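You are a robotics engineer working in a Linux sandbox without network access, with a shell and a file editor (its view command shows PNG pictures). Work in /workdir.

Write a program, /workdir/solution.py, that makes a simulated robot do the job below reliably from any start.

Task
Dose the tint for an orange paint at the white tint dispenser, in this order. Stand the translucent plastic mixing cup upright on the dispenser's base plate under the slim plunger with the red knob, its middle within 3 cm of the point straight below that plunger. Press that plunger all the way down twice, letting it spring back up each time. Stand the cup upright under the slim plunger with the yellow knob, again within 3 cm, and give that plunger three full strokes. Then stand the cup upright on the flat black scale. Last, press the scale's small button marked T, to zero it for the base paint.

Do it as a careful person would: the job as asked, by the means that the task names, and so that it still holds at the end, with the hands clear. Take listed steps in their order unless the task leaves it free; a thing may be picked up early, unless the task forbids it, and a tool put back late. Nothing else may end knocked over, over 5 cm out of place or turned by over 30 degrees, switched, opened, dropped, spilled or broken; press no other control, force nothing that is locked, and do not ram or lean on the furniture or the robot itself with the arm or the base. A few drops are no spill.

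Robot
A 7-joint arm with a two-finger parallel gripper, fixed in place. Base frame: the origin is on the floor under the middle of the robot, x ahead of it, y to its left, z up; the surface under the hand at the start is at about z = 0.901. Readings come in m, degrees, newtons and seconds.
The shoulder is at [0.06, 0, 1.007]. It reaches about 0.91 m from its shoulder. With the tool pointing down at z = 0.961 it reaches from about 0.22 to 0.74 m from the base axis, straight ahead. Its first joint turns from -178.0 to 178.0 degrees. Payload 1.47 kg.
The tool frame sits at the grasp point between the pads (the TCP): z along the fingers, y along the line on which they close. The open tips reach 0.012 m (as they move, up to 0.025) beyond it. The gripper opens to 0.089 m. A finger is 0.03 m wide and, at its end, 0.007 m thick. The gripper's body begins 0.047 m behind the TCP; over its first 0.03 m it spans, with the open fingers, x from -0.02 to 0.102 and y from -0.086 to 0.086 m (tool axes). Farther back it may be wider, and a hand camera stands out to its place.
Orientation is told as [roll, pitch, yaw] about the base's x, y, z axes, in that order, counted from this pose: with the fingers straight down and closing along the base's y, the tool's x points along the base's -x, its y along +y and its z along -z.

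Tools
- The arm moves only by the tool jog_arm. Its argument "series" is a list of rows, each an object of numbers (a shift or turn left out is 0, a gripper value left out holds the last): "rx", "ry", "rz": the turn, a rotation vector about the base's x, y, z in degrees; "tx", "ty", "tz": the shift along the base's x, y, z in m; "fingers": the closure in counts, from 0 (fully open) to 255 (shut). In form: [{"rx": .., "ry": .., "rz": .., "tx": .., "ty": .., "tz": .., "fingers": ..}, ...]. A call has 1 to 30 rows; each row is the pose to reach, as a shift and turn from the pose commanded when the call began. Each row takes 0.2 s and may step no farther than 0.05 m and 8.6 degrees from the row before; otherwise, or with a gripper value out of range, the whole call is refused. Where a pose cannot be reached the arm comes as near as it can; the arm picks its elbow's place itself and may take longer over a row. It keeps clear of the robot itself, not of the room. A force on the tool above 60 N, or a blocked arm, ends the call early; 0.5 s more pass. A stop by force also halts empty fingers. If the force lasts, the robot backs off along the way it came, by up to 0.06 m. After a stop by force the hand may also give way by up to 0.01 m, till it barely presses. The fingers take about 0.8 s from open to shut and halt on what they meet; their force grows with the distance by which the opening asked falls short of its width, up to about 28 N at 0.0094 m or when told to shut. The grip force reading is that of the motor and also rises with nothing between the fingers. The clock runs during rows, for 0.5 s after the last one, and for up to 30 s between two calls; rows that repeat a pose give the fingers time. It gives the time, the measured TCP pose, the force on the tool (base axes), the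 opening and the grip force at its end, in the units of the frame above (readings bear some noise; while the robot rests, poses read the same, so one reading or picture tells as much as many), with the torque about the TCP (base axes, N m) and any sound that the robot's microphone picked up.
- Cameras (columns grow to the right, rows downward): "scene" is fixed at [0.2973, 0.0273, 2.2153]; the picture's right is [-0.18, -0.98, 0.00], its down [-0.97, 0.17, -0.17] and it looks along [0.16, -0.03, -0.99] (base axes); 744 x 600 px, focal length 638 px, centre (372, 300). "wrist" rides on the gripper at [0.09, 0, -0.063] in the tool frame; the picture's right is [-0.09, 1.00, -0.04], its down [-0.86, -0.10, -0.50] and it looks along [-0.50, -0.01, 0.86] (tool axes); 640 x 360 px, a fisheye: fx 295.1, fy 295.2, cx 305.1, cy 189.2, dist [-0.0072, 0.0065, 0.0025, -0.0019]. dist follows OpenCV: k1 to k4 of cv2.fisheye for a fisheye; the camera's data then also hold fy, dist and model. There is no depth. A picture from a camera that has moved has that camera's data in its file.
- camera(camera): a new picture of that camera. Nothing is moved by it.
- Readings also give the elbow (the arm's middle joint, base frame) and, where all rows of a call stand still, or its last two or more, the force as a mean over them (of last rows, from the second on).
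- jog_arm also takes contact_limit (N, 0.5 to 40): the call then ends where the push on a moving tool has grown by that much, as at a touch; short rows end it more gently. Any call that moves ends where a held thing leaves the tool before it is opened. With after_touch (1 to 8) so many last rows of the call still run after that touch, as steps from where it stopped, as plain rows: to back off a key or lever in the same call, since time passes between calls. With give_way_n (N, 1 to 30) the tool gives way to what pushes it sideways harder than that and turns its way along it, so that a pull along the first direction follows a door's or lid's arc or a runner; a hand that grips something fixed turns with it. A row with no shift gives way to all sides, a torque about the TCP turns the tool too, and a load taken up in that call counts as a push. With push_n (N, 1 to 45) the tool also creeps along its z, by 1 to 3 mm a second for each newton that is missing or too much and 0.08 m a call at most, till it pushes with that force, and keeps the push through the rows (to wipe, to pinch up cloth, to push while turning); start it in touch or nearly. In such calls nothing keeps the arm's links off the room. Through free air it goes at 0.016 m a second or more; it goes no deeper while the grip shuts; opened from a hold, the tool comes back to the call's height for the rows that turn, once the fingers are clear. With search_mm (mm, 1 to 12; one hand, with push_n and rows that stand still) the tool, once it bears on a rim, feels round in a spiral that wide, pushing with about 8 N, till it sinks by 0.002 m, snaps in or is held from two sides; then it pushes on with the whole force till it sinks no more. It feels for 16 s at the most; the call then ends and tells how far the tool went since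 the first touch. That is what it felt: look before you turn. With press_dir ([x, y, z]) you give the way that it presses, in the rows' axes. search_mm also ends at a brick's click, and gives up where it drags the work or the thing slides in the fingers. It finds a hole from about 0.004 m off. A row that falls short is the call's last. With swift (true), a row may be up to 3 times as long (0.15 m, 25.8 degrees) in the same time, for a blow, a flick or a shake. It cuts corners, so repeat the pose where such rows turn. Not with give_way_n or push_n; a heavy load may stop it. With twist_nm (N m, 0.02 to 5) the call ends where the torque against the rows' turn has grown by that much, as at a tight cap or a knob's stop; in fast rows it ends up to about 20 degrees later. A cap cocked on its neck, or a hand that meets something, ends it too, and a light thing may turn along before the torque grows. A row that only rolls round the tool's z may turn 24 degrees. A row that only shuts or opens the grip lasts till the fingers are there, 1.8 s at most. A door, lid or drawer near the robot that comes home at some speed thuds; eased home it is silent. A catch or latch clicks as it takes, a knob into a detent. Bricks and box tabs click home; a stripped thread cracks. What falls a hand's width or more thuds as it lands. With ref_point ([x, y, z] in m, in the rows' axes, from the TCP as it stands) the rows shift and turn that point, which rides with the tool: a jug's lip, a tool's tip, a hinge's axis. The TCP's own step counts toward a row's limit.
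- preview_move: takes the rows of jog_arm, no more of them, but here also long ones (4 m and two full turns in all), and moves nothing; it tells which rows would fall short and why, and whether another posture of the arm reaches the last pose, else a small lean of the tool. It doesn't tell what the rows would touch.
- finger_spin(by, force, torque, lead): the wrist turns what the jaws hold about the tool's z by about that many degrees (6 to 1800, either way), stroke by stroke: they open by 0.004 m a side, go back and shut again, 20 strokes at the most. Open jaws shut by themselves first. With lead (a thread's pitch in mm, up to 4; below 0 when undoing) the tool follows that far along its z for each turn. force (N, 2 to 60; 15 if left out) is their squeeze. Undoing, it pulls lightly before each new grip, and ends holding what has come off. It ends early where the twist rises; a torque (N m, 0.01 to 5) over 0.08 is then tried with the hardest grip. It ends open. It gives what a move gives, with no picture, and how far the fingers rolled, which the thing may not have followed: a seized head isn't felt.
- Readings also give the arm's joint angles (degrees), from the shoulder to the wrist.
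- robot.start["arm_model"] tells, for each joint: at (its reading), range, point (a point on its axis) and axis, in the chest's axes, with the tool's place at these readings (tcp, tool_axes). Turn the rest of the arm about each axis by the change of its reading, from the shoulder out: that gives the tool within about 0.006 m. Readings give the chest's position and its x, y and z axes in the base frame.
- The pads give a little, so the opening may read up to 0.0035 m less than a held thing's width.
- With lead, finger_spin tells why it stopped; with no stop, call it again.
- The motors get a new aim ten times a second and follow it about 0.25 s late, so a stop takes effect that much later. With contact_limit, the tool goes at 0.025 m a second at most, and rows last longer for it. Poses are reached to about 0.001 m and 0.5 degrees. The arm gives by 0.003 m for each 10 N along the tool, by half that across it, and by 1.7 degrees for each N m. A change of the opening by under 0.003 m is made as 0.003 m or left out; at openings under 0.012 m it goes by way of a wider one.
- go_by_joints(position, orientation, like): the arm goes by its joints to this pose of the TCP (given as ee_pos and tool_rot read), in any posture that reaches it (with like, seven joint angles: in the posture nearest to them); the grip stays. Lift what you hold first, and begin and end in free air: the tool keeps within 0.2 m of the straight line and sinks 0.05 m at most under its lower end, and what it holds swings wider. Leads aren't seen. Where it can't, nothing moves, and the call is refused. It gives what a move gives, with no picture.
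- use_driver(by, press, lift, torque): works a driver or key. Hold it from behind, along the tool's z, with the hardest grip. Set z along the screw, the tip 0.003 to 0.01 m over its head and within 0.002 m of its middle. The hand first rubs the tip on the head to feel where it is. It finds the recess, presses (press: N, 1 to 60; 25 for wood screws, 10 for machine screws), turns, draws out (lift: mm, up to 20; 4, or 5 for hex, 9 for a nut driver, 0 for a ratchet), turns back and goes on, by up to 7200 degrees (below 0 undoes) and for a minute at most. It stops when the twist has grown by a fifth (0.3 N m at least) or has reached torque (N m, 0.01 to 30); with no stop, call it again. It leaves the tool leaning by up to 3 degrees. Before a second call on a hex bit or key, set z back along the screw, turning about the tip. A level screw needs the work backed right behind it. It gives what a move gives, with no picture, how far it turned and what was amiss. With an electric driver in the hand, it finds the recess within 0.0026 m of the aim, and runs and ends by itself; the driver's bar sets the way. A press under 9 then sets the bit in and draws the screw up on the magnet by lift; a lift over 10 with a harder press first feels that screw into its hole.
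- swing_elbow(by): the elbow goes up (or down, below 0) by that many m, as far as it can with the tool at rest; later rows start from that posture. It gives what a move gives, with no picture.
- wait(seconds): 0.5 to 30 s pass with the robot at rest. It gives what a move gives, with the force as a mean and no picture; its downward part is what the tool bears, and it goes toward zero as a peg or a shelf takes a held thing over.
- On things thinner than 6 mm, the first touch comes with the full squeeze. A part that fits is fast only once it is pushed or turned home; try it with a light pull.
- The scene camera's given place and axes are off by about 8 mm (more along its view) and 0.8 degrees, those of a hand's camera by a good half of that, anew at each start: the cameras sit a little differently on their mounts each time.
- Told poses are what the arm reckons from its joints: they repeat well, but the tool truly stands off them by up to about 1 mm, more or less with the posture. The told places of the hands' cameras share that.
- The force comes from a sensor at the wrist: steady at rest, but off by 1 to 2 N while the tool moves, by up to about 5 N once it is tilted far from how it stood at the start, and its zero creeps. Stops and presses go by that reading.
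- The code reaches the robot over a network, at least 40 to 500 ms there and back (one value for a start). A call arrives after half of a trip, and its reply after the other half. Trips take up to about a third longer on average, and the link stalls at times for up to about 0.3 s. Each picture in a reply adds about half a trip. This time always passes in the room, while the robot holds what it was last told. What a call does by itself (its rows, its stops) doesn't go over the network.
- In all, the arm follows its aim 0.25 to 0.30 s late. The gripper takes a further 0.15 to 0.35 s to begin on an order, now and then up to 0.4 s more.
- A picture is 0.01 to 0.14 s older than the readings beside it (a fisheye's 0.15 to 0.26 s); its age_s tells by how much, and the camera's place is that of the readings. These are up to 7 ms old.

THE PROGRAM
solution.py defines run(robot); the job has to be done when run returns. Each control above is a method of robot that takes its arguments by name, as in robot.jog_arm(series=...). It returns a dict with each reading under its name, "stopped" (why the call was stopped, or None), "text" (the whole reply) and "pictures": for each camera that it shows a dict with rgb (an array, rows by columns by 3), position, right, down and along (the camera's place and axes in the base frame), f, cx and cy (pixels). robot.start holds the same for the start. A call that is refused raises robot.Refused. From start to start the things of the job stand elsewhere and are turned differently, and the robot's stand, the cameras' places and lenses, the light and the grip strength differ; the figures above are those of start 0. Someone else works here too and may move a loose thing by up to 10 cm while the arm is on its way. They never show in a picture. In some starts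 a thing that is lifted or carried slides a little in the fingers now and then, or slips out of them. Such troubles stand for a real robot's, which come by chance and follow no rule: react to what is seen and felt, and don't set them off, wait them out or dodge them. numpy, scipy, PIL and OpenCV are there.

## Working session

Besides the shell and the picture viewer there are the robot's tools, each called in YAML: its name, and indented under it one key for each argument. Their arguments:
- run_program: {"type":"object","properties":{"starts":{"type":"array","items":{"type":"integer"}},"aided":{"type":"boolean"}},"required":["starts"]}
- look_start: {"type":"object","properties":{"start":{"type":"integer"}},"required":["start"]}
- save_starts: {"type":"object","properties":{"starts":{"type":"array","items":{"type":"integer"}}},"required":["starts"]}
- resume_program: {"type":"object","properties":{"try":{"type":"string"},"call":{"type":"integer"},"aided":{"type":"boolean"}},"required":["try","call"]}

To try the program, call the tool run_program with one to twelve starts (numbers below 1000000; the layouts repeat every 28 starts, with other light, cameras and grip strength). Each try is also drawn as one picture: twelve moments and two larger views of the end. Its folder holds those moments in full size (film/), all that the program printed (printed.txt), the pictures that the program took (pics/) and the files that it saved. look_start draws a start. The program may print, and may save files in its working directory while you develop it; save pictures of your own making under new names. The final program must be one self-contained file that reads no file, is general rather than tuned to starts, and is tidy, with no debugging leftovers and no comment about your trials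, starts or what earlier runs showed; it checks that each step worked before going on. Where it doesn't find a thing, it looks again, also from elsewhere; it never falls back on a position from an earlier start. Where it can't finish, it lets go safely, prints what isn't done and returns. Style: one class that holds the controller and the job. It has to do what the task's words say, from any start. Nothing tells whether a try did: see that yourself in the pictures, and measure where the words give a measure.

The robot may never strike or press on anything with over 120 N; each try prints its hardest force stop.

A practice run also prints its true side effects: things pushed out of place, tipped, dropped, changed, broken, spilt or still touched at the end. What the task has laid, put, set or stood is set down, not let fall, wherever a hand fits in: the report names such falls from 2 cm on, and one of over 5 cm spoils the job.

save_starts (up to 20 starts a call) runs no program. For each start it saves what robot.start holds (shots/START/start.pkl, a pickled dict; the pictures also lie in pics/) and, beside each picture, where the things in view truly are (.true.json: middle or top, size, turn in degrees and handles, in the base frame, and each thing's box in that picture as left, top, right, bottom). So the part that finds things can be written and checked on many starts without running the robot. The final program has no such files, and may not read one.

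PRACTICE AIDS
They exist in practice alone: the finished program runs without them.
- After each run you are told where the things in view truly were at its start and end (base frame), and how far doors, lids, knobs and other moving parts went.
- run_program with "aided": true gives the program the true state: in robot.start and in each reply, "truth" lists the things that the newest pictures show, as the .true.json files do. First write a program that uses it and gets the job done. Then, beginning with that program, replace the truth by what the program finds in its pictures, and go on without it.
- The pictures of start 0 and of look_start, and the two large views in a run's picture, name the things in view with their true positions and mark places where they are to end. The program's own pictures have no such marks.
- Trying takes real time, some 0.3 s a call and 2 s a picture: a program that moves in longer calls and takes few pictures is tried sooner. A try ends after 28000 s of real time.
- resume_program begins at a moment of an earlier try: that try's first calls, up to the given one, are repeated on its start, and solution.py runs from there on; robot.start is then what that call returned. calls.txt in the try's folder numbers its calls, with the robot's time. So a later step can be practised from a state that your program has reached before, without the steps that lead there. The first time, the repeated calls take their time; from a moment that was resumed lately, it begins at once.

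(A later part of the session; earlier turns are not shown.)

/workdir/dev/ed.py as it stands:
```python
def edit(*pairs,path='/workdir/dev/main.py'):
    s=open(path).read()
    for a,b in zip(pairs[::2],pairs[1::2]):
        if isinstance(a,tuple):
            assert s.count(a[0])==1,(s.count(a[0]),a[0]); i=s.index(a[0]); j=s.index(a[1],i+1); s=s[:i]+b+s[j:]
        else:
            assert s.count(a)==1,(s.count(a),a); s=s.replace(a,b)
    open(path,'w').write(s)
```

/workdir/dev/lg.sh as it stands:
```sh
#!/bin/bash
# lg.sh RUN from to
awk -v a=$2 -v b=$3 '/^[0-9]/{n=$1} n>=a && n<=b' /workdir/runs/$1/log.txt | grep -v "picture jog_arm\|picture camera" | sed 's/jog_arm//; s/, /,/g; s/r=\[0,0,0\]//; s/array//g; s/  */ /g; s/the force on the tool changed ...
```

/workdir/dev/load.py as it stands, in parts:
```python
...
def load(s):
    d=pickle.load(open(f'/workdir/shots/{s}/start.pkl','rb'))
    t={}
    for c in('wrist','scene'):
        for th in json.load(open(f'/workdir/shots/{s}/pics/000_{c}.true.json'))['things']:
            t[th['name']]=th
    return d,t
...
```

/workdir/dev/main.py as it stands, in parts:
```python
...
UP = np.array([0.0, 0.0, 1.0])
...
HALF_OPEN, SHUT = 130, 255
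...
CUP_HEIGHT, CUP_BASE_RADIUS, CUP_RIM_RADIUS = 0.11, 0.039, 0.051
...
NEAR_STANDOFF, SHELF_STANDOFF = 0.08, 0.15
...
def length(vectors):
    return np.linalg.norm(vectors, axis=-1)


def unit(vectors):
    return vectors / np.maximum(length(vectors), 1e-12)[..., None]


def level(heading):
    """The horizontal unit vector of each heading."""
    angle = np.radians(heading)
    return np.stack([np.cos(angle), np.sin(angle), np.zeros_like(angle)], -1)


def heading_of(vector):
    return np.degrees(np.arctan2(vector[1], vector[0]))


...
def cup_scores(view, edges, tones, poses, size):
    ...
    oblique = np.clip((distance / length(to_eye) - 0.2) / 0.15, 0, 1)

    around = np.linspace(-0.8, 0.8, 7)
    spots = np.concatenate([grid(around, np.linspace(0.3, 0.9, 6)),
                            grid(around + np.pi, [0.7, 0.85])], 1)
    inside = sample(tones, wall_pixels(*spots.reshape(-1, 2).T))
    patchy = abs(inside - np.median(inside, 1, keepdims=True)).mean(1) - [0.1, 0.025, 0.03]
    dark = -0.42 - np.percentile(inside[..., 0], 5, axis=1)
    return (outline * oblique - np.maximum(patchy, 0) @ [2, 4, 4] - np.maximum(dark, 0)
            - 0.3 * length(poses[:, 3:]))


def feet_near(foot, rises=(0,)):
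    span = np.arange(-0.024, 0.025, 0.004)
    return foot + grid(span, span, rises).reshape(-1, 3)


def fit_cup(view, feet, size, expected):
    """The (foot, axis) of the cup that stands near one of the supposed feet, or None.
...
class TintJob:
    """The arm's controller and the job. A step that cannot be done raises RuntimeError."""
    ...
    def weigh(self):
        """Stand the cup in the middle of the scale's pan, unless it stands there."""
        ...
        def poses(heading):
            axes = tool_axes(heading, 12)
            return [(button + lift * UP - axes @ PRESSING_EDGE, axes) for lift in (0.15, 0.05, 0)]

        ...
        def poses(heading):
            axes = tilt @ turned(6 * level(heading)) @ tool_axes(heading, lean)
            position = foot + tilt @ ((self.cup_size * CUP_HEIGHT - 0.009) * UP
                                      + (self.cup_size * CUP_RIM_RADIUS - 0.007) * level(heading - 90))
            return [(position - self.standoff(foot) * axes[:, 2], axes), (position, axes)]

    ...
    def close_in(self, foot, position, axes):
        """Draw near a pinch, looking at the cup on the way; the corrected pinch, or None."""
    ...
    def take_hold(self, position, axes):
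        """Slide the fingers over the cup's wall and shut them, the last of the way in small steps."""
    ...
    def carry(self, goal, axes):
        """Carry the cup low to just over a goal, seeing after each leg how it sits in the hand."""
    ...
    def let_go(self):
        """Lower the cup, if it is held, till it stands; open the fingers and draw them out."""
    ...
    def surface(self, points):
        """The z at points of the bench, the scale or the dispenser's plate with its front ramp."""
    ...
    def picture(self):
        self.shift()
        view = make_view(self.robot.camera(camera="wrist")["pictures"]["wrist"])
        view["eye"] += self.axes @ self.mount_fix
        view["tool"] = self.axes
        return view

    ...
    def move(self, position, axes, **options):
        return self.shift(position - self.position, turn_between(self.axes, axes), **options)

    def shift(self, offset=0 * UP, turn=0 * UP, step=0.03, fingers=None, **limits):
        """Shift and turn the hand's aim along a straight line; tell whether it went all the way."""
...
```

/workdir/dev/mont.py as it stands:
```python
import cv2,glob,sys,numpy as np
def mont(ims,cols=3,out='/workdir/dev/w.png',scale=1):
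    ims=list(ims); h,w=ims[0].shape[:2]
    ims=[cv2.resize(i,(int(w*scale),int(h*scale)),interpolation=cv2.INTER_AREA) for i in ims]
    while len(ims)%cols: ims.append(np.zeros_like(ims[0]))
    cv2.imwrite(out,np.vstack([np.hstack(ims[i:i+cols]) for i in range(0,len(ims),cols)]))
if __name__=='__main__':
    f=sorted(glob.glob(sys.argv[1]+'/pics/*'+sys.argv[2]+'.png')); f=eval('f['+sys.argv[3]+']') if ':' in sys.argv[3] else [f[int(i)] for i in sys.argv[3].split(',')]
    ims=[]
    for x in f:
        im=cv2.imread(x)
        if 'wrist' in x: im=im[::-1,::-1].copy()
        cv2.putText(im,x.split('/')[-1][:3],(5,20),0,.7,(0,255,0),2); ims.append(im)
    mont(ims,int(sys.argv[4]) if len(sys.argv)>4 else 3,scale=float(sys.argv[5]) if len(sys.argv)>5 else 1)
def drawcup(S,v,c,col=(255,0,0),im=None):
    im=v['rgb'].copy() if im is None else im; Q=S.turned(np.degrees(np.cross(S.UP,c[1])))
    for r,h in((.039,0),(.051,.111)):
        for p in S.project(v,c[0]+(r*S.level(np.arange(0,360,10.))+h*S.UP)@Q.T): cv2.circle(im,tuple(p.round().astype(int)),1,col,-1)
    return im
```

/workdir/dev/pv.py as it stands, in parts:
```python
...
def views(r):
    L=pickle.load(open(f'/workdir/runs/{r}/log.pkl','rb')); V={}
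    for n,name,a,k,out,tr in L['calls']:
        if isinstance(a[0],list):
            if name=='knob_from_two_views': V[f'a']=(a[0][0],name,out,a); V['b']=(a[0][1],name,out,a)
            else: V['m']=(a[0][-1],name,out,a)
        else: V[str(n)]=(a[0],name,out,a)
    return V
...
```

```bash
cd /workdir; dev/lg.sh 029_start220 26 75 230 | grep -v preview | sed 's/J=\[[^]]*\]//'; python3 dev/cs.py 029; for s in 214 215 216 217 218 219 220 221 222 223; do echo -n "$s short $(grep -c SHORT runs/029_start$s/log.txt) home $(grep -c go_home runs/029_start$s/log.txt) None: "; grep -- "-> None" runs/029_start$s/log.txt | awk '{print $1}' | sort | uniq -c | tr '\n' ' '; echo; grep "stopped\|OUTOF" runs/029_start$s/log.txt | grep -v "let_go\|swing_elbow" | cut -c1-200; done
```

```text
28 dose/move_cup/close_in n=6 d=[-34,-13,-64] r=[-27,-10,-16] 130 -> p=[0.3072,-0.1802,1.0484] F=[2.4,-0.3,-0.5] gap=0.0431  
 fit_cup -> (([ 0.3568,-0.2418, 0.8988]),([0.,0.,1.])) mid [ 0.3568 -0.2418 0.9538] TRUE [0.357,-0.239,0.952] tilt 0
31 dose/move_cup/close_in n=1 d=[0,0,3] -> p=[0.3072,-0.18,1.0508] F=[2.2,-0.4,-0.5] gap=0.0431  
32 dose/move_cup/take_hold {'contact_limit': 4} n=3 d=[5,-62,-51] -> p=[0.3122,-0.2419,1.0003] F=[2.2,0.1,-0.1] gap=0.0431  
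33 dose/move_cup/take_hold n=8 d=[0,0,0] 245 -> p=[0.3127,-0.2413,1.0009] F=[1.2,0.4,2.2] gap=0.0108  
34 dose/move_cup/take_hold n=1 d=[0,0,0] 255 -> p=[0.3125,-0.2416,1.0007] F=[0.8,1.0,2.4] gap=0.0108  
35 dose/move_cup/carry {'contact_limit': 3} n=2 d=[0,0,31] -> p=[0.3131,-0.2419,1.031] F=[2.7,-0.3,-0.6] gap=0.0108  
 fit_cup -> (([ 0.3579,-0.2432, 0.9301]),([0.,0.,1.])) mid [ 0.3579 -0.2432 0.9851] TRUE [0.358,-0.243,0.983] tilt 2
38 dose/move_cup/carry {'contact_limit': 3} n=5 d=[98,-22,-1] -> p=[0.411,-0.2644,1.0295] F=[2.1,-0.5,-0.5] gap=0.0108  
 fit_cup -> (([ 0.455 ,-0.2649, 0.9261]),([0.,0.,1.])) mid [ 0.455 -0.2649 0.9811] TRUE [0.456,-0.265,0.982] tilt 2
41 dose/move_cup/carry {'contact_limit': 3} n=5 d=[89,-20,3] -> p=[0.5,-0.2835,1.0332] F=[2.5,-0.1,-0.1] gap=0.0097  
 fit_cup -> (([ 0.5509,-0.288 , 0.9101]),([0.,0.,1.])) mid [ 0.5509 -0.288 0.9651] TRUE [0.551,-0.287,0.965] tilt 1
44 dose/move_cup/carry {'contact_limit': 3} n=1 d=[0,0,19] -> p=[0.4995,-0.2837,1.0523] F=[2.8,-0.5,-0.6] gap=0.0029  
45 dose/move_cup/let_go n=1 d=[0,0,0] 130 -> p=[0.4997,-0.2836,1.0523] F=[2.4,-0.2,-0.1] gap=0.0441  
46 dose/move_cup/let_go n=8 d=[-9,115,96] -> p=[0.4905,-0.1689,1.1483] F=[2.7,-0.1,-0.1] gap=0.0441  
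48 dose/find_cup/look_at n=7 d=[-38,15,-5] r=[26,11,25] 0 -> p=[0.4525,-0.1535,1.1439] F=[1.1,0.1,0.2] gap=0.0887  
 fit_cup -> (([ 0.543 ,-0.2891, 0.9092]),([0.,0.,1.])) mid [ 0.543 -0.2891 0.9642] TRUE [0.543,-0.286,0.964] tilt 0
51 dose/pump n=7 d=[9,-53,191] r=[-26,-11,0] 255 -> p=[0.461,-0.2065,1.3353] F=[3.1,0.1,0.7] gap=0.0  
52 dose/pump n=4 d=[83,-73,-5] -> p=[0.545,-0.2793,1.3303] F=[2.4,0.3,0.7] gap=0.0  
53 dose/pump n=1 d=[-1,0,-13] -> p=[0.5442,-0.2796,1.317] F=[3.1,0.5,0.7] gap=0.0  
 knob_near -> [ 0.5488 -0.287 1.2764]
56 dose/pump n=1 d=[1,1,-2] -> p=[0.5452,-0.2789,1.3155] F=[2.7,0.4,0.6] gap=0.0  
57 dose/pump/stroke n=6 d=[0,0,-30] -> p=[0.5455,-0.2785,1.2961] F=[5.8,-4.0,20.3] gap=0.0  
58 dose/pump/stroke n=1 d=[0,0,-4] -> p=[0.5454,-0.2782,1.2941] F=[5.9,-5.3,24.2] gap=0.0  
59 dose/pump/stroke n=1 d=[0,0,-4] -> p=[0.5452,-0.2782,1.2927] F=[6.0,-4.7,28.0] gap=0.0  
60 dose/pump/stroke n=1 d=[0,0,-4] -> p=[0.5453,-0.2782,1.2908] F=[6.6,-4.6,32.0] gap=0.0  
61 dose/pump/stroke n=1 d=[0,0,-4] -> p=[0.545,-0.2783,1.289] F=[7.2,-6.4,36.6] gap=0.0  
62 dose/pump/stroke n=1 d=[0,0,-4] -> p=[0.5451,-0.278,1.2876] F=[7.5,-7.0,40.2] gap=0.0  
63 dose/pump/stroke n=1 d=[0,0,-4] -> p=[0.5448,-0.278,1.2867] F=[5.5,-7.6,46.0] gap=0.0  
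64 dose/pump/stroke n=1 d=[0,0,-4] -> p=[0.5446,-0.2778,1.2866] F=[5.8,-8.7,52.4] gap=0.0  
65 dose/pump/stroke n=6 d=[0,0,58] -> p=[0.5457,-0.279,1.3153] F=[3.1,-0.1,0.4] gap=0.0  
66 dose/pump n=1 d=[0,0,0] -> p=[0.5455,-0.2791,1.3153] F=[2.8,0.1,0.7] gap=0.0  
 knob_near -> [ 0.5489 -0.287 1.2767]
69 dose/pump n=1 d=[0,0,0] -> p=[0.5455,-0.2789,1.3155] F=[2.8,-0.3,0.5] gap=0.0  
70 dose/pump/stroke n=6 d=[0,0,-30] -> p=[0.5442,-0.2787,1.2959] F=[5.7,-4.3,20.4] gap=0.0  
71 dose/pump/stroke n=1 d=[0,0,-4] -> p=[0.5442,-0.2786,1.2941] F=[6.0,-5.5,24.7] gap=0.0  
72 dose/pump/stroke n=1 d=[0,0,-4] -> p=[0.5441,-0.2786,1.2924] F=[3.8,-4.5,28.3] gap=0.0  
73 dose/pump/stroke n=1 d=[0,0,-4] -> p=[0.544,-0.2784,1.2911] F=[3.8,-5.0,32.1] gap=0.0  
74 dose/pump/stroke n=1 d=[0,0,-4] -> p=[0.5442,-0.2784,1.289] F=[4.6,-6.5,37.0] gap=0.0  
75 dose/pump/stroke n=1 d=[0,0,-4] -> p=[0.5441,-0.2784,1.2873] F=[5.3,-7.1,40.9] gap=0.0  
029_start216 30 close_in truth None
029_start217 98 close_in far [9.7 1.4 1.1] tilt 0 [0. 0.] size 0.997
029_start217 101 close_in near [10.2 -0.5  0.5] tilt 0 [0. 0.] size 0.997
029_start217 183 close_in far [8.8 1.7 1.9] tilt 0 [0. 0.] size 0.997
029_start218 89 close_in far [ 8.7  0.6 -4.4] tilt 0 [0. 0.] size 1.009
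029_start218 92 close_in near [12.4  4.3 -1.6] tilt 0 [0. 0.] size 1.009
029_start221 86 find_cup [ 8.8 -0.8 -2.4] tilt 0 [0. 0.] size 0.998
029_start221 176 close_in far [ 8.4 -2.  -0.6] tilt 0 [0. 0.] size 0.998
029_start223 92 close_in far [ 9.4 -0.1 -2.5] tilt 0 [0. 0.] size 1.009
029_start223 168 close_in near [ 2.7 -0.1  1.2] tilt 0 [ 4.3 -2.2] size 1.009
find_cup 91 mean [ 0.3 -0.2  0.3  0. ] std [2.6 1.1 2.2 0. ] max [8.8 2.9 5.7 0. ]
close_in near 30 mean [ 2.4 -0.3  0.7  0. ] std [3.  1.1 1.7 0. ] max [12.4  4.3  4.5  0. ]
carry 120 mean [ 0.3 -0.2  0.7  0.9] std [1.  0.8 1.1 0.7] max [3.  2.2 4.2 3. ]
close_in far 20 mean [ 3.9 -0.2 -0.7  0. ] std [3.4 1.1 1.6 0. ] max [9.7 2.2 4.4 0. ]
214 short 0 home 0 None: 
215 short 0 home 0 None: 
216 short 0 home 0 None:       1 fit_cup 
217 short 0 home 0 None: 
218 short 0 home 0 None: 
219 short 0 home 0 None: 
220 short 0 home 0 None: 
221 short 0 home 0 None: 
222 short 0 home 0 None: 
223 short 0 home 0 None: 
```

```bash
cd /workdir; cat > dev/st.py <<'E'
import pickle,glob,sys,numpy as np
for f in sorted(glob.glob('/workdir/runs/'+sys.argv[1]+'*/log.pkl')):
    L=pickle.load(open(f,'rb')); G=[];prev=-5
    for n,st,name,k,rep in L['rec']:
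        if st[-1]=='stroke':
            if n!=prev+1: G.append([])
            G[-1].append(rep); prev=n
    out=[]
    for g in G:
        g=g[:-1]; z=[r['ee_pos'][2] for r in g]
        out.append('n%d F%.0f g%.1f,%.1f'%(len(g),g[-1]['force'][2],1000*(z[-3]-z[-2]),1000*(z[-2]-z[-1])))
    b=[rep['force'][2] for n,st,name,k,rep in L['rec'] if st[-1]=='push_home']
    print(f.split('/')[3],' | '.join(out),' btn',max(b,default=0))
E
python3 dev/st.py 029; python3 dev/st.py 027
```

```text
029_start214   btn 0
029_start215   btn 0
029_start216   btn 0
029_start217   btn 0
029_start218   btn 0
029_start219   btn 0
029_start220   btn 0
029_start221   btn 0
029_start222   btn 0
029_start223   btn 0
027_start202   btn 0
027_start204   btn 0
027_start207   btn 0
027_start209   btn 0
027_start210   btn 0
027_start211   btn 0
027_start212   btn 0
027_start213   btn 0
```

```bash
cd /workdir; sed -i "s/st\[-1\]/st[0]/g" dev/st.py; python3 dev/st.py 029; python3 dev/st.py 027; python3 dev/pv.py 029_start218:89,92,99 029_start217:101 029_start220:40,43 3 1
```

```text
029_start214 n7 F47 g0.1,0.1 | n7 F45 g0.1,0.1 | n9 F52 g0.1,0.2 | n9 F50 g0.1,0.1 | n9 F52 g0.1,0.1  btn 9.0
029_start215 n4 F20 g0.2,0.1 | n4 F22 g0.3,0.1 | n5 F31 g0.1,0.2 | n5 F30 g0.2,0.1 | n4 F26 g0.2,0.1  btn 5.8
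029_start216 n4 F24 g0.1,0.2 | n4 F22 g0.2,0.1 | n4 F26 g0.1,0.2 | n4 F25 g0.3,0.1 | n4 F26 g0.2,0.1  btn 4.8
029_start217 n9 F54 g0.2,0.1 | n9 F52 g0.1,0.1 | n8 F51 g0.1,0.1 | n8 F50 g0.1,0.1 | n8 F52 g0.1,0.1  btn 5.7
029_start218 n6 F35 g0.3,0.1 | n6 F33 g0.6,0.1 | n4 F26 g0.3,0.1 | n4 F27 g0.3,0.1 | n4 F26 g0.2,0.1  btn 10.1
029_start219 n4 F22 g0.2,0.2 | n4 F24 g0.2,0.2 | n4 F20 g0.2,0.1 | n4 F20 g0.1,0.2 | n4 F20 g0.1,0.2  btn 5.8
029_start220 n8 F52 g0.9,0.1 | n8 F53 g0.7,0.1 | n7 F49 g1.5,0.5 | n7 F48 g1.6,0.4 | n8 F54 g0.4,0.1  btn 7.8
029_start221 n7 F39 g0.3,0.1 | n7 F39 g0.1,0.1 | n8 F48 g0.1,0.1 | n8 F48 g0.1,0.1 | n8 F47 g0.1,0.1  btn 5.4
029_start222 n4 F25 g0.2,0.2 | n4 F23 g0.2,0.2 | n4 F24 g0.2,0.1 | n4 F25 g0.2,0.1 | n4 F26 g0.2,0.1  btn 11.4
029_start223 n7 F32 g0.1,0.1 | n6 F27 g0.5,0.0 | n4 F28 g0.3,0.2 | n4 F27 g0.2,0.1 | n4 F28 g0.5,0.2  btn 10.5
027_start202 n5 F29 g0.4,0.4 | n6 F35 g0.2,0.1 | n7 F39 g0.1,0.2 | n7 F40 g0.2,0.1 | n7 F40 g0.1,0.1  btn 18.8
027_start204 n5 F26 g0.5,0.1 | n6 F30 g0.1,0.1 | n6 F35 g0.1,0.2 | n6 F36 g0.2,0.1 | n6 F35 g0.2,0.1  btn 18.6
027_start207 n4 F24 g0.3,0.1 | n4 F22 g0.5,-0.1 | n4 F27 g0.2,0.2 | n3 F22 g0.4,0.0 | n4 F28 g0.2,0.1  btn 24.6
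027_start209 n8 F52 g0.1,0.1 | n8 F53 g0.1,0.2 | n8 F49 g1.0,0.1 | n8 F49 g1.2,0.2 | n8 F48 g1.5,0.1  btn 9.2
027_start210 n8 F38 g0.1,0.1 | n8 F39 g0.2,0.1 | n7 F35 g0.2,0.1 | n7 F35 g0.1,0.2 | n7 F35 g0.1,0.2  btn 18.3
027_start211 n9 F42 g0.6,0.1 | n10 F45 g0.1,0.2 | n10 F49 g0.2,0.1 | n10 F49 g0.3,0.1 | n10 F49 g0.2,0.1  btn 17.3
027_start212 n7 F43 g0.5,0.1 | n8 F50 g0.1,0.1 | n6 F34 g0.1,0.1 | n6 F34 g0.2,0.1 | n6 F34 g0.2,0.1  btn 11.9
027_start213 n8 F53 g0.1,0.1 | n8 F51 g0.7,0.1 | n8 F50 g0.4,0.1 | n8 F50 g0.4,0.1 | n8 F50 g0.1,0.1  btn 16.2
```

View /workdir/dev/w.png

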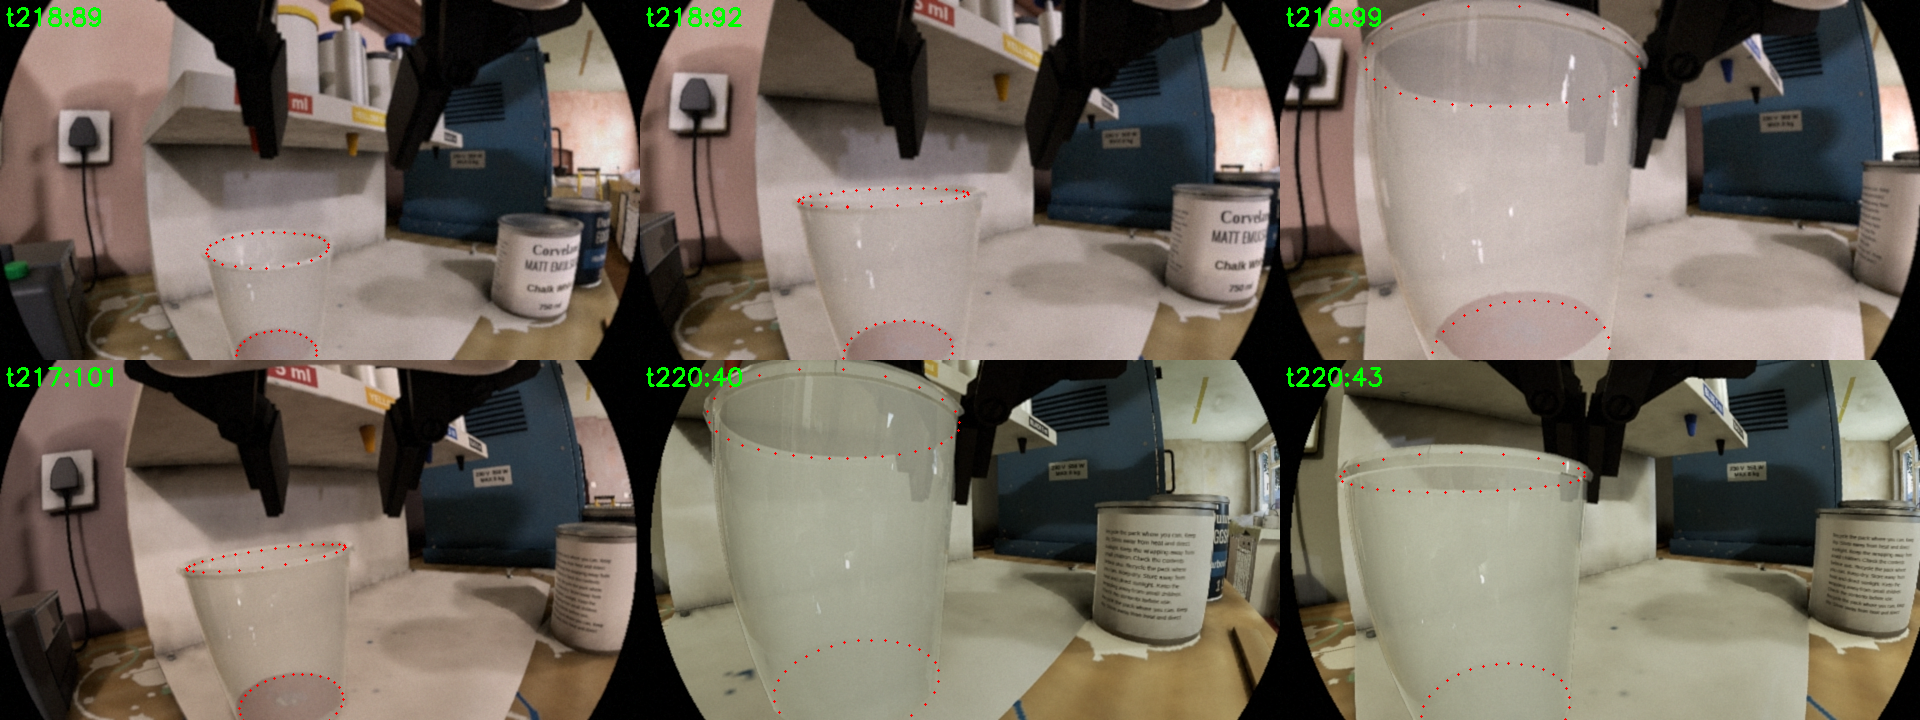

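```bash
cd /workdir; python3 - <<'E'
import sys; sys.path.insert(0,'dev')
from ed import edit
edit("length((foot - expected)[:2]) < 0.015","length((foot - expected)[:2]) < SAME_PLACE",
"PLACING_TOLERANCE = 0.015\n","SAME_PLACE = 0.02\nPLACING_TOLERANCE = 0.015\n",
("    def close_in(","    def take_hold("),'''    def close_in(self, foot, position, axes):
        """Draw near a pinch, looking at the cup on the way; the corrected pinch, or None.

        These level views tell the cup's direction well, but its distance only roughly.
        """
        ahead = level(heading_of(axes[:, 2]))
        for standoff in sorted({self.standoff(foot), NEAR_STANDOFF}, reverse=True):
            self.move(position - standoff * axes[:, 2], axes, fingers=HALF_OPEN)
            cup = fit_cup(self.picture(), feet_near(foot), self.cup_size, foot)
            if cup is None or length(cup[0] - foot) > SAME_PLACE:
                self.move(position - self.standoff(foot) * axes[:, 2], axes)
                return None
            correction = cup[0] - foot - 0.65 * ((cup[0] - foot) @ ahead) * ahead
            position, foot = position + correction, foot + correction
        self.cup = foot
        self.move(position - NEAR_STANDOFF * axes[:, 2], axes)
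        return position

''',
'''            if distance < 0.006:
                return True
''','''            if distance < 0.006:
                return True
            if self.at_fingertips() and self.flat_around(self.cup):
                return False
''',
'''    # Finding things
''','''    def at_fingertips(self):
        """Whether the cup has slid down so far that only its rim is still held."""
        return self.position[2] - self.cup[2] > self.cup_size * CUP_HEIGHT + 0.004

    # Finding things
''',
'''    def near_shelf(self''','''    def flat_around(self, foot):
        ring = foot + 1.3 * CUP_BASE_RADIUS * level(np.arange(0, 360, 30.0))
        return np.ptp(self.surface(ring)) < 0.005

    def near_shelf(self''',
'print("The cup did not get to its place in the fingers.")','print("The cup slipped or was held up on its way.")')
E
cat dev/build.sh; dev/lg.sh 029_start222 150 195 170 | grep -v "preview\|fit_cup" | sed 's/J=\[[^]]*\]//'; python3 -c "
import pickle;print(pickle.load(open('/workdir/runs/029_start222/log.pkl','rb'))['state'])"
```

```text
#!/bin/bash
cd /workdir
if [ "$1" = debug ]; then cat dev/main.py dev/dbg.py $2 > solution.py; else cp dev/main.py solution.py; fi
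python3 -c "import solution" && echo built
151 weigh/find_cup/look_at n=11 d=[-66,-305,-91] r=[-11,-5,-39] 0 -> p=[0.3792,-0.2975,1.1237] F=[-0.1,0.4,0.4] gap=0.0889  
156 weigh/move_cup/close_in n=5 d=[22,-34,-16] r=[-28,-8,-5] 130 -> p=[0.4007,-0.3309,1.1086] F=[-0.4,0.5,0.0] gap=0.0433  
159 weigh/move_cup/close_in n=3 d=[8,-53,-45] 130 -> p=[0.4093,-0.3839,1.0641] F=[-0.1,0.5,-0.1] gap=0.0433  
162 weigh/move_cup/close_in n=1 d=[0,2,0] -> p=[0.4092,-0.383,1.0642] F=[-0.1,0.2,0.2] gap=0.0433  
163 weigh/move_cup/take_hold {'contact_limit': 4} n=3 d=[8,-61,-51] -> p=[0.4165,-0.4438,1.0135] F=[-0.3,0.5,0.1] gap=0.0433  
164 weigh/move_cup/take_hold n=8 d=[0,0,0] 245 -> p=[0.4161,-0.4442,1.0134] F=[-0.4,0.4,-0.1] gap=0.0103  
165 weigh/move_cup/take_hold n=1 d=[0,0,0] 255 -> p=[0.4161,-0.4443,1.0134] F=[-0.5,0.4,-0.1] gap=0.0103  
166 weigh/move_cup/carry {'contact_limit': 3} n=2 d=[0,0,24] -> p=[0.4161,-0.4438,1.0376] F=[-0.4,0.2,-0.2] gap=0.0103  
169 weigh/move_cup/carry {'contact_limit': 3} n=5 d=[25,89,-1] r=[0,0,10] -> p=[0.4407,-0.3551,1.0373] F=[-0.4,0.4,-0.3] gap=0.0103  
172 weigh/move_cup/carry {'contact_limit': 3} n=5 d=[27,89,-1] r=[0,0,10] -> p=[0.4683,-0.266,1.0365] F=[-0.3,0.0,-0.6] gap=0.0103  
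175 weigh/move_cup/carry {'contact_limit': 3} n=5 d=[27,90,0] r=[0,0,10] -> p=[0.4959,-0.176,1.0364] F=[-0.3,0.0,-0.2] gap=0.0103  
178 weigh/move_cup/carry {'contact_limit': 3} n=5 d=[29,90,0] r=[0,0,11] -> p=[0.5247,-0.086,1.037] F=[-0.3,-0.4,-0.3] gap=0.0103  
181 weigh/move_cup/carry {'contact_limit': 3} n=2 d=[13,37,1] r=[0,0,4] -> p=[0.5368,-0.0487,1.0377] F=[-0.2,-0.5,-0.4] gap=0.0103  
 black_around -> True
186 weigh/move_cup/let_go {'contact_limit': 3} n=21 d=[0,0,-60] -> p=[0.5373,-0.0486,1.0192] F=[-0.1,0.0,0.7] gap=0.0103  stopped in row 8: C
187 weigh/move_cup/let_go n=1 d=[0,0,0] 130 -> p=[0.5373,-0.0487,1.0192] F=[-0.1,0.0,0.3] gap=0.0433  
188 weigh/move_cup/let_go n=5 d=[-50,36,52] -> p=[0.4868,-0.0132,1.0702] F=[-0.2,-0.2,0.0] gap=0.0433  
190 weigh/find_scale/look_at n=6 d=[-70,103,28] r=[11,26,12] 0 -> p=[0.416,0.0901,1.0998] F=[-0.5,0.3,-0.1] gap=0.0889  
 scale_panel -> (([0.487 ,0.0477,0.9191]),([0.4537,0.004 ,0.9191]))
194 weigh/find_cup/look_at n=4 d=[88,-52,31] r=[0,0,-8] 0 -> p=[0.5058,0.0368,1.1301] F=[-0.2,0.4,0.1] gap=0.0889  
{'position': array([0.4176, 0.0903, 1.0983]), 'axes': array([[-0.80433823,  0.49735603,  0.32507997],
       [ 0.462515  ,  0.86754048, -0.18290267],
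       [-0.37298778,  0.00323875, -0.9278306 ]]), 'mount': array([ 0.08508629, -0.00283987, -0.06235365]), 'mount_fix': array([ 0.00342351, -0.00127409, -0.0062855 ]), 'knobs': {'red': array([ 0.54434567, -0.34724798,  1.27925334]), 'yellow': array([ 0.46692866, -0.44264111,  1.27787102])}, 'origin': array([ 0.54434567, -0.34724798,  0.89856218]), 'face': np.float64(-39.06131572930543), 'cup': array([ 0.56786549, -0.01647846,  0.91911545]), 'cup_size': np.float64(1.0022407170726912), 'at_cup': False, 'display': array([0.48681554, 0.04785106, 0.91906218]), 'pan': array([ 0.56967141, -0.01500516,  0.91656218])}
```

```bash
cd /workdir; cat > dev/inj.py <<'E'

from numpy import array
def _inject(self):
    self.__dict__.update({'mount': array([ 0.08508629, -0.00283987, -0.06235365]), 'mount_fix': array([ 0.00342351, -0.00127409, -0.0062855 ]), 'knobs': {'red': array([ 0.54434567, -0.34724798,  1.27925334]), 'yellow': array([ 0.46692866, -0.44264111,  1.27787102])}, 'origin': array([ 0.54434567, -0.34724798,  0.89856218]), 'face': np.float64(-39.06131572930543), 'cup_size': np.float64(1.0022407170726912), 'at_cup': True, 'display': array([0.48681554, 0.04785106, 0.91906218]), 'pan': array([ 0.56967141, -0.01500516,  0.91656218])})
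    way = unit(array([13., 37, 0]))
    self.cup = self.pan - 0.039 * way + 0.02 * UP
    self.carry(self.pan - DIST * way, self.axes)
    self.shift(fingers=200); self.shift()
    self.picture()
    self.shift(fingers=HALF_OPEN)
    self.let_go()
    self.weigh()
    print("recovered")
DIST = 0.1
_init = TintJob.__init__
def _init2(self, robot):
    if 'wrist' not in (robot.start.get('pictures') or {}):
        robot.start = {**robot.start, 'pictures': robot.camera(camera='wrist')['pictures']}
    _init(self, robot)
TintJob.__init__ = _init2
TintJob.run = _inject
E
dev/build.sh debug dev/inj.py
```

```text
built
```

resume_program:
  try: "029_start222"
  call: 178
  aided: true

```text
start 222: the program ran to its end; ended at 291 s after 58 calls; force stops 0; side effects: none; picture: runs/030_start222/film.png
truly, at the start (base frame, m): mixing cup middle [0.371, -0.263, 0.954], turned 125.0 degrees; tint dispenser stand top [0.435, -0.49, 0.911], turned -131.0 degrees; red tint plunger middle [0.544, -0.347, 1.268], slid to -0.0 (shut 0.0, open 0.016); yellow tint plunger middle [0.466, -0.438, 1.268], slid to -0.0 (shut 0.0, open 0.016); paint scale pan top [0.569, -0.015, 0.917], turned -127.0 degrees; paint scale tare button middle [0.453, 0.005, 0.918], slid to -0.0 (shut 0.0, open 0.002); air vent cover middle [0.419, -0.106, 0.909], turned 140.0 degrees; paint scale middle [0.554, -0.004, 0.908], turned -127.0 degrees; paddle stick middle [0.258, -0.22, 0.901], turned -131.0 degrees; spray booth fan switch middle [0.713, 0.115, 1.37], turned to -12.0 degrees (shut -12.0, open 12.0); paint tin lid middle [0.245, -0.391, 1.009], turned -141.0 degrees
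truly, at the end (base frame, m): mixing cup middle [0.569, -0.013, 0.972], turned 152.0 degrees; tint dispenser stand top [0.435, -0.49, 0.911], turned -131.0 degrees; red tint plunger middle [0.544, -0.347, 1.268], slid to -0.0 (shut 0.0, open 0.016); yellow tint plunger middle [0.466, -0.438, 1.268], slid to -0.0 (shut 0.0, open 0.016); paint scale pan top [0.569, -0.015, 0.917], turned -127.0 degrees; paint scale tare button middle [0.453, 0.004, 0.918], slid to -0.0 (shut 0.0, open 0.002); paint scale middle [0.554, -0.004, 0.908], turned -127.0 degrees; air vent cover middle [0.419, -0.106, 0.909], turned 140.0 degrees; spray booth fan switch middle [0.713, 0.115, 1.37], turned to -12.0 degrees (shut -12.0, open 12.0); label printer power switch middle [0.795, -0.179, 1.002], turned to -12.0 degrees (shut -12.0, open 12.0); label printer print button middle [0.742, -0.239, 1.005], slid to -0.0 (shut 0.0, open 0.004); paddle stick middle [0.258, -0.22, 0.901], turned -131.0 degrees
truly, parts that move: red tint plunger slides from 0 (shut) to 16 (open) mm: -0 at the start, -0 to 16 on the way, -0 at the end; yellow tint plunger slides from 0 (shut) to 16 (open) mm: -0 at the start, -0 to 16 on the way, -0 at the end; paint scale tare button slides from 0 (shut) to 2 (open) mm: -0 at the start, -0 to -0 on the way, -0 at the end; spray booth fan switch turns from -12 (shut) to 12 (open) degrees: -12 at the start, -12 to -12 on the way, -12 at the end; blue tint plunger slides from 0 (shut) to 16 (open) mm: -0 at the start, -0 to -0 on the way, -0 at the end; black tint plunger slides from 0 (shut) to 16 (open) mm: -0 at the start, -0 to -0 on the way, -0 at the end; label printer print button slides from 0 (shut) to 4 (open) mm: -0 at the start, -0 to -0 on the way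, -0 at the end; label printer power switch turns from -12 (shut) to 12 (open) degrees: -12 at the start, -12 to -12 on the way, -12 at the end
recovered
```

```bash
cd /workdir; dev/lg.sh 030_start222 0 60 190 | grep -v "preview" | sed 's/J=\[[^]]*\]//; s/_inject.//'
```

```text
1 _init2 camera {'camera': 'wrist'}
2 carry {'contact_limit': 3} n=2 d=[0,0,20] -> p=[0.5241,-0.0862,1.0568] F=[-0.3,0.0,-0.2] gap=0.0103  
 fit_cup -> (([ 0.5577,-0.0557, 0.9552]),([0.,0.,1.])) mid [ 0.5577 -0.0557 1.0102] TRUE [0.558,-0.056,1.01] tilt 1
5 carry {'contact_limit': 3} n=3 d=[-21,-54,1] -> p=[0.503,-0.1395,1.0573] F=[-0.3,0.5,-0.4] gap=0.0103  
 fit_cup -> (([ 0.537 ,-0.1096, 0.9566]),([0.,0.,1.])) mid [ 0.537 -0.1096 1.0116] TRUE [0.537,-0.11,1.011] tilt 1
8 n=1 d=[0,0,0] 200 -> p=[0.5031,-0.1394,1.0575] F=[-0.3,0.1,0.3] gap=0.0194  
9 n=1 d=[0,0,0] -> p=[0.503,-0.1395,1.0575] F=[-0.3,0.1,0.4] gap=0.0194  
12 n=1 d=[0,0,0] 130 -> p=[0.503,-0.1394,1.0575] F=[-0.3,0.1,0.3] gap=0.0433  
13 let_go n=1 d=[0,0,0] 130 -> p=[0.503,-0.1395,1.0575] F=[-0.2,0.0,0.4] gap=0.0433  
14 let_go n=5 d=[-47,40,51] -> p=[0.4562,-0.0997,1.1089] F=[0.0,0.2,0.3] gap=0.0433  
16 weigh/find_scale/look_at n=7 d=[-39,190,-10] r=[12,26,16] 0 -> p=[0.417,0.0904,1.0992] F=[-0.5,0.0,0.5] gap=0.0889  
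 scale_panel -> (([0.4866,0.0479,0.9191]),([0.4537,0.004 ,0.9191]))
20 weigh/find_cup/look_at n=6 d=[68,-136,70] r=[0,0,-19] 0 -> p=[0.4859,-0.046,1.1694] F=[0.1,0.4,0.5] gap=0.0889  
 fit_cup -> (([ 0.5414,-0.1277, 0.9036]),([-0.1689,-0.1971, 0.9657])) mid [ 0.5321 -0.1385 0.9567] TRUE [0.526,-0.133,0.964] tilt 18
27 weigh/move_cup/close_in n=6 d=[-44,-86,-126] r=[-7,-30,-13] 130 -> p=[0.4418,-0.1325,1.0439] F=[0.0,0.3,0.1] gap=0.0433  
 fit_cup -> (([ 0.536 ,-0.1216, 0.9117]),([-0.1449,-0.2457, 0.9585])) mid [ 0.528 -0.1351 0.9644] TRUE [0.526,-0.133,0.964] tilt 18
30 weigh/move_cup/close_in n=1 d=[-2,3,8] -> p=[0.44,-0.1293,1.051] F=[-0.3,0.1,0.0] gap=0.0433  
31 weigh/move_cup/take_hold {'contact_limit': 4} n=3 d=[47,-38,-52] -> p=[0.4879,-0.1674,0.9994] F=[-0.4,0.0,0.1] gap=0.0433  
32 weigh/move_cup/take_hold n=8 d=[0,0,0] 245 -> p=[0.4874,-0.1676,0.9989] F=[-0.1,-0.1,0.6] gap=0.011  
33 weigh/move_cup/take_hold n=1 d=[0,0,0] 255 -> p=[0.4873,-0.1677,0.9987] F=[-0.3,-0.1,0.2] gap=0.011  
34 weigh/move_cup/carry {'contact_limit': 3} n=2 d=[0,0,25] -> p=[0.4873,-0.1675,1.0234] F=[0.2,-0.1,-0.3] gap=0.011  
 fit_cup -> (([ 0.5382,-0.1203, 0.9382]),([-0.137 ,-0.2504, 0.9584])) mid [ 0.5307 -0.134 0.9909] TRUE [0.531,-0.134,0.99] tilt 17
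37 weigh/move_cup/carry {'contact_limit': 3} n=1 d=[0,0,10] -> p=[0.4877,-0.1672,1.0336] F=[-0.1,0.2,-0.4] gap=0.011  
 fit_cup -> (([ 0.5427,-0.1239, 0.9443]),([-0.1682,-0.1951, 0.9662])) mid [ 0.5334 -0.1347 0.9975] TRUE [0.531,-0.134,1.0] tilt 17
40 weigh/move_cup/carry {'contact_limit': 3} n=6 d=[47,107,15] r=[-11,7,15] -> p=[0.5343,-0.061,1.0481] F=[0.0,-0.1,-0.4] gap=0.011  
 fit_cup -> None TRUE [0.564,-0.027,1.003] tilt 4
43 weigh/move_cup/carry {'contact_limit': 3} n=1 d=[7,15,2] r=[-1,1,2] -> p=[0.5414,-0.0459,1.0511] F=[-0.5,-0.4,0.1] gap=0.011  
 fit_cup -> (([ 0.5705,-0.0118, 0.9468]),([0.,0.,1.])) mid [ 0.5705 -0.0118 1.0018] TRUE [0.569,-0.011,1.004] tilt 3
 black_around -> True
48 weigh/move_cup/let_go {'contact_limit': 3} n=21 d=[0,0,-60] -> p=[0.5412,-0.0464,1.0203] F=[-0.5,-0.2,1.1] gap=0.011  stopped in row 13: CONTACT
49 weigh/move_cup/let_go n=1 d=[0,0,0] 130 -> p=[0.5413,-0.0463,1.0203] F=[-0.3,-0.1,0.6] gap=0.0441  
50 weigh/move_cup/let_go n=5 d=[-50,36,51] -> p=[0.4914,-0.0102,1.0718] F=[-0.3,-0.1,0.5] gap=0.0441  
52 weigh/find_scale/look_at n=6 d=[-74,101,27] r=[12,26,12] 0 -> p=[0.4169,0.0911,1.0987] F=[0.2,-0.1,0.1] gap=0.0889  
 scale_panel -> (([0.4871,0.0477,0.9191]),([0.4538,0.0041,0.9191]))
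56 weigh/find_cup/look_at n=4 d=[90,-51,31] r=[0,0,-8] 0 -> p=[0.5078,0.0396,1.1301] F=[0.6,0.2,0.2] gap=0.0889  
 fit_cup -> (([ 0.5684,-0.0128, 0.9193]),([0.,0.,1.])) mid [ 0.5684 -0.0128 0.9743] TRUE [0.569,-0.013,0.972] tilt 0
```

```bash
cd /workdir; python3 dev/pv.py 030_start222:22,39,42,45 2 1; cat > dev/parts.py <<'E'
import sys,pickle,numpy as np,inspect
sys.path.insert(0,'/workdir/dev')
import main as S
np.set_printoptions(precision=3,suppress=True,linewidth=200)
exec(inspect.getsource(S.cup_scores).replace("    return (outline","    if len(poses)==1: print('   ',poses[0],parts.T,'outl',outline,'obl',oblique,'patchy',patchy,'dark',dark)\n    return (outline"),S.__dict__)
for a in sys.argv[1:]:
    r,n=a.split(':')
    for c in pickle.load(open(f'/workdir/runs/{r}/log.pkl','rb'))['calls']:
        if c[0]==int(n) and c[1]=='fit_cup': print(a); print(S.fit_cup(*(c[2]+(None,))[:4]))
E
python3 dev/parts.py 030_start222:42 024_start202:37 027_start210:140
```

```text
030_start222:42
    [ 0.568 -0.026  0.995 -0.012 -0.069] [[0.323 0.093 0.088 0.656 0.763]] outl [0.348] obl [1.] patchy [[-0.031 -0.011 -0.015]] dark [-0.187]
    [ 0.569 -0.027  0.985  0.006 -0.058] [[0.    0.    0.096 0.758 0.682]] outl [0.197] obl [1.] patchy [[-0.037 -0.01  -0.011]] dark [-0.205]
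    [ 0.569 -0.027  0.987 -0.002 -0.06 ] [[0.22  0.142 0.    0.608 0.702]] outl [0.297] obl [1.] patchy [[-0.033 -0.009 -0.014]] dark [-0.201]
    [ 0.574 -0.028  0.969 -0.032 -0.048] [[0.    0.071 0.    0.719 0.583]] outl [0.193] obl [1.] patchy [[-0.028 -0.002 -0.004]] dark [-0.159]
    [ 0.569 -0.027  0.987 -0.002 -0.055] [[0.215 0.15  0.    0.643 0.692]] outl [0.302] obl [1.] patchy [[-0.034 -0.009 -0.014]] dark [-0.204]
None
024_start202:37
    [ 0.509  0.203  0.991  0.039 -0.004] [[0.019 0.716 0.091 0.804 0.591]] outl [0.36] obl [1.] patchy [[-0.038 -0.018 -0.018]] dark [-0.199]
    [ 0.509  0.203  0.991  0.036 -0.003] [[0.079 0.625 0.091 0.797 0.621]] outl [0.391] obl [1.] patchy [[-0.039 -0.017 -0.018]] dark [-0.204]
    [ 0.51   0.203  0.99   0.018 -0.006] [[0.332 0.456 0.075 0.762 0.442]] outl [0.408] obl [1.] patchy [[-0.038 -0.018 -0.019]] dark [-0.197]
    [0.514 0.206 0.969 0.084 0.011] [[0.    0.057 0.    0.544 0.443]] outl [0.157] obl [1.] patchy [[-0.054 -0.02  -0.015]] dark [-0.237]
    [0.514 0.206 0.968 0.083 0.021] [[0.13  0.184 0.    0.544 0.514]] outl [0.252] obl [1.] patchy [[-0.053 -0.02  -0.014]] dark [-0.24]
None
027_start210:140
    [ 0.595  0.077  0.994  0.002 -0.007] [[0.163 0.655 0.186 0.74  0.55 ]] outl [0.439] obl [1.] patchy [[-0.034 -0.017 -0.018]] dark [-0.211]
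    [ 0.595  0.077  0.99  -0.038  0.036] [[0.517 0.336 0.225 0.673 0.414]] outl [0.438] obl [1.] patchy [[-0.034 -0.014 -0.017]] dark [-0.224]
    [ 0.598  0.076  0.978  0.001 -0.006] [[0.084 0.059 0.    0.698 0.523]] outl [0.216] obl [1.] patchy [[-0.036 -0.012 -0.019]] dark [-0.229]
    [0.608 0.065 0.974 0.004 0.008] [[0.105 0.    0.253 0.588 0.243]] outl [0.187] obl [1.] patchy [[-0.048 -0.014 -0.023]] dark [-0.263]
    [ 0.598  0.076  0.979 -0.001 -0.017] [[0.057 0.015 0.011 0.635 0.545]] outl [0.188] obl [1.] patchy [[-0.037 -0.013 -0.018]] dark [-0.237]
None
```

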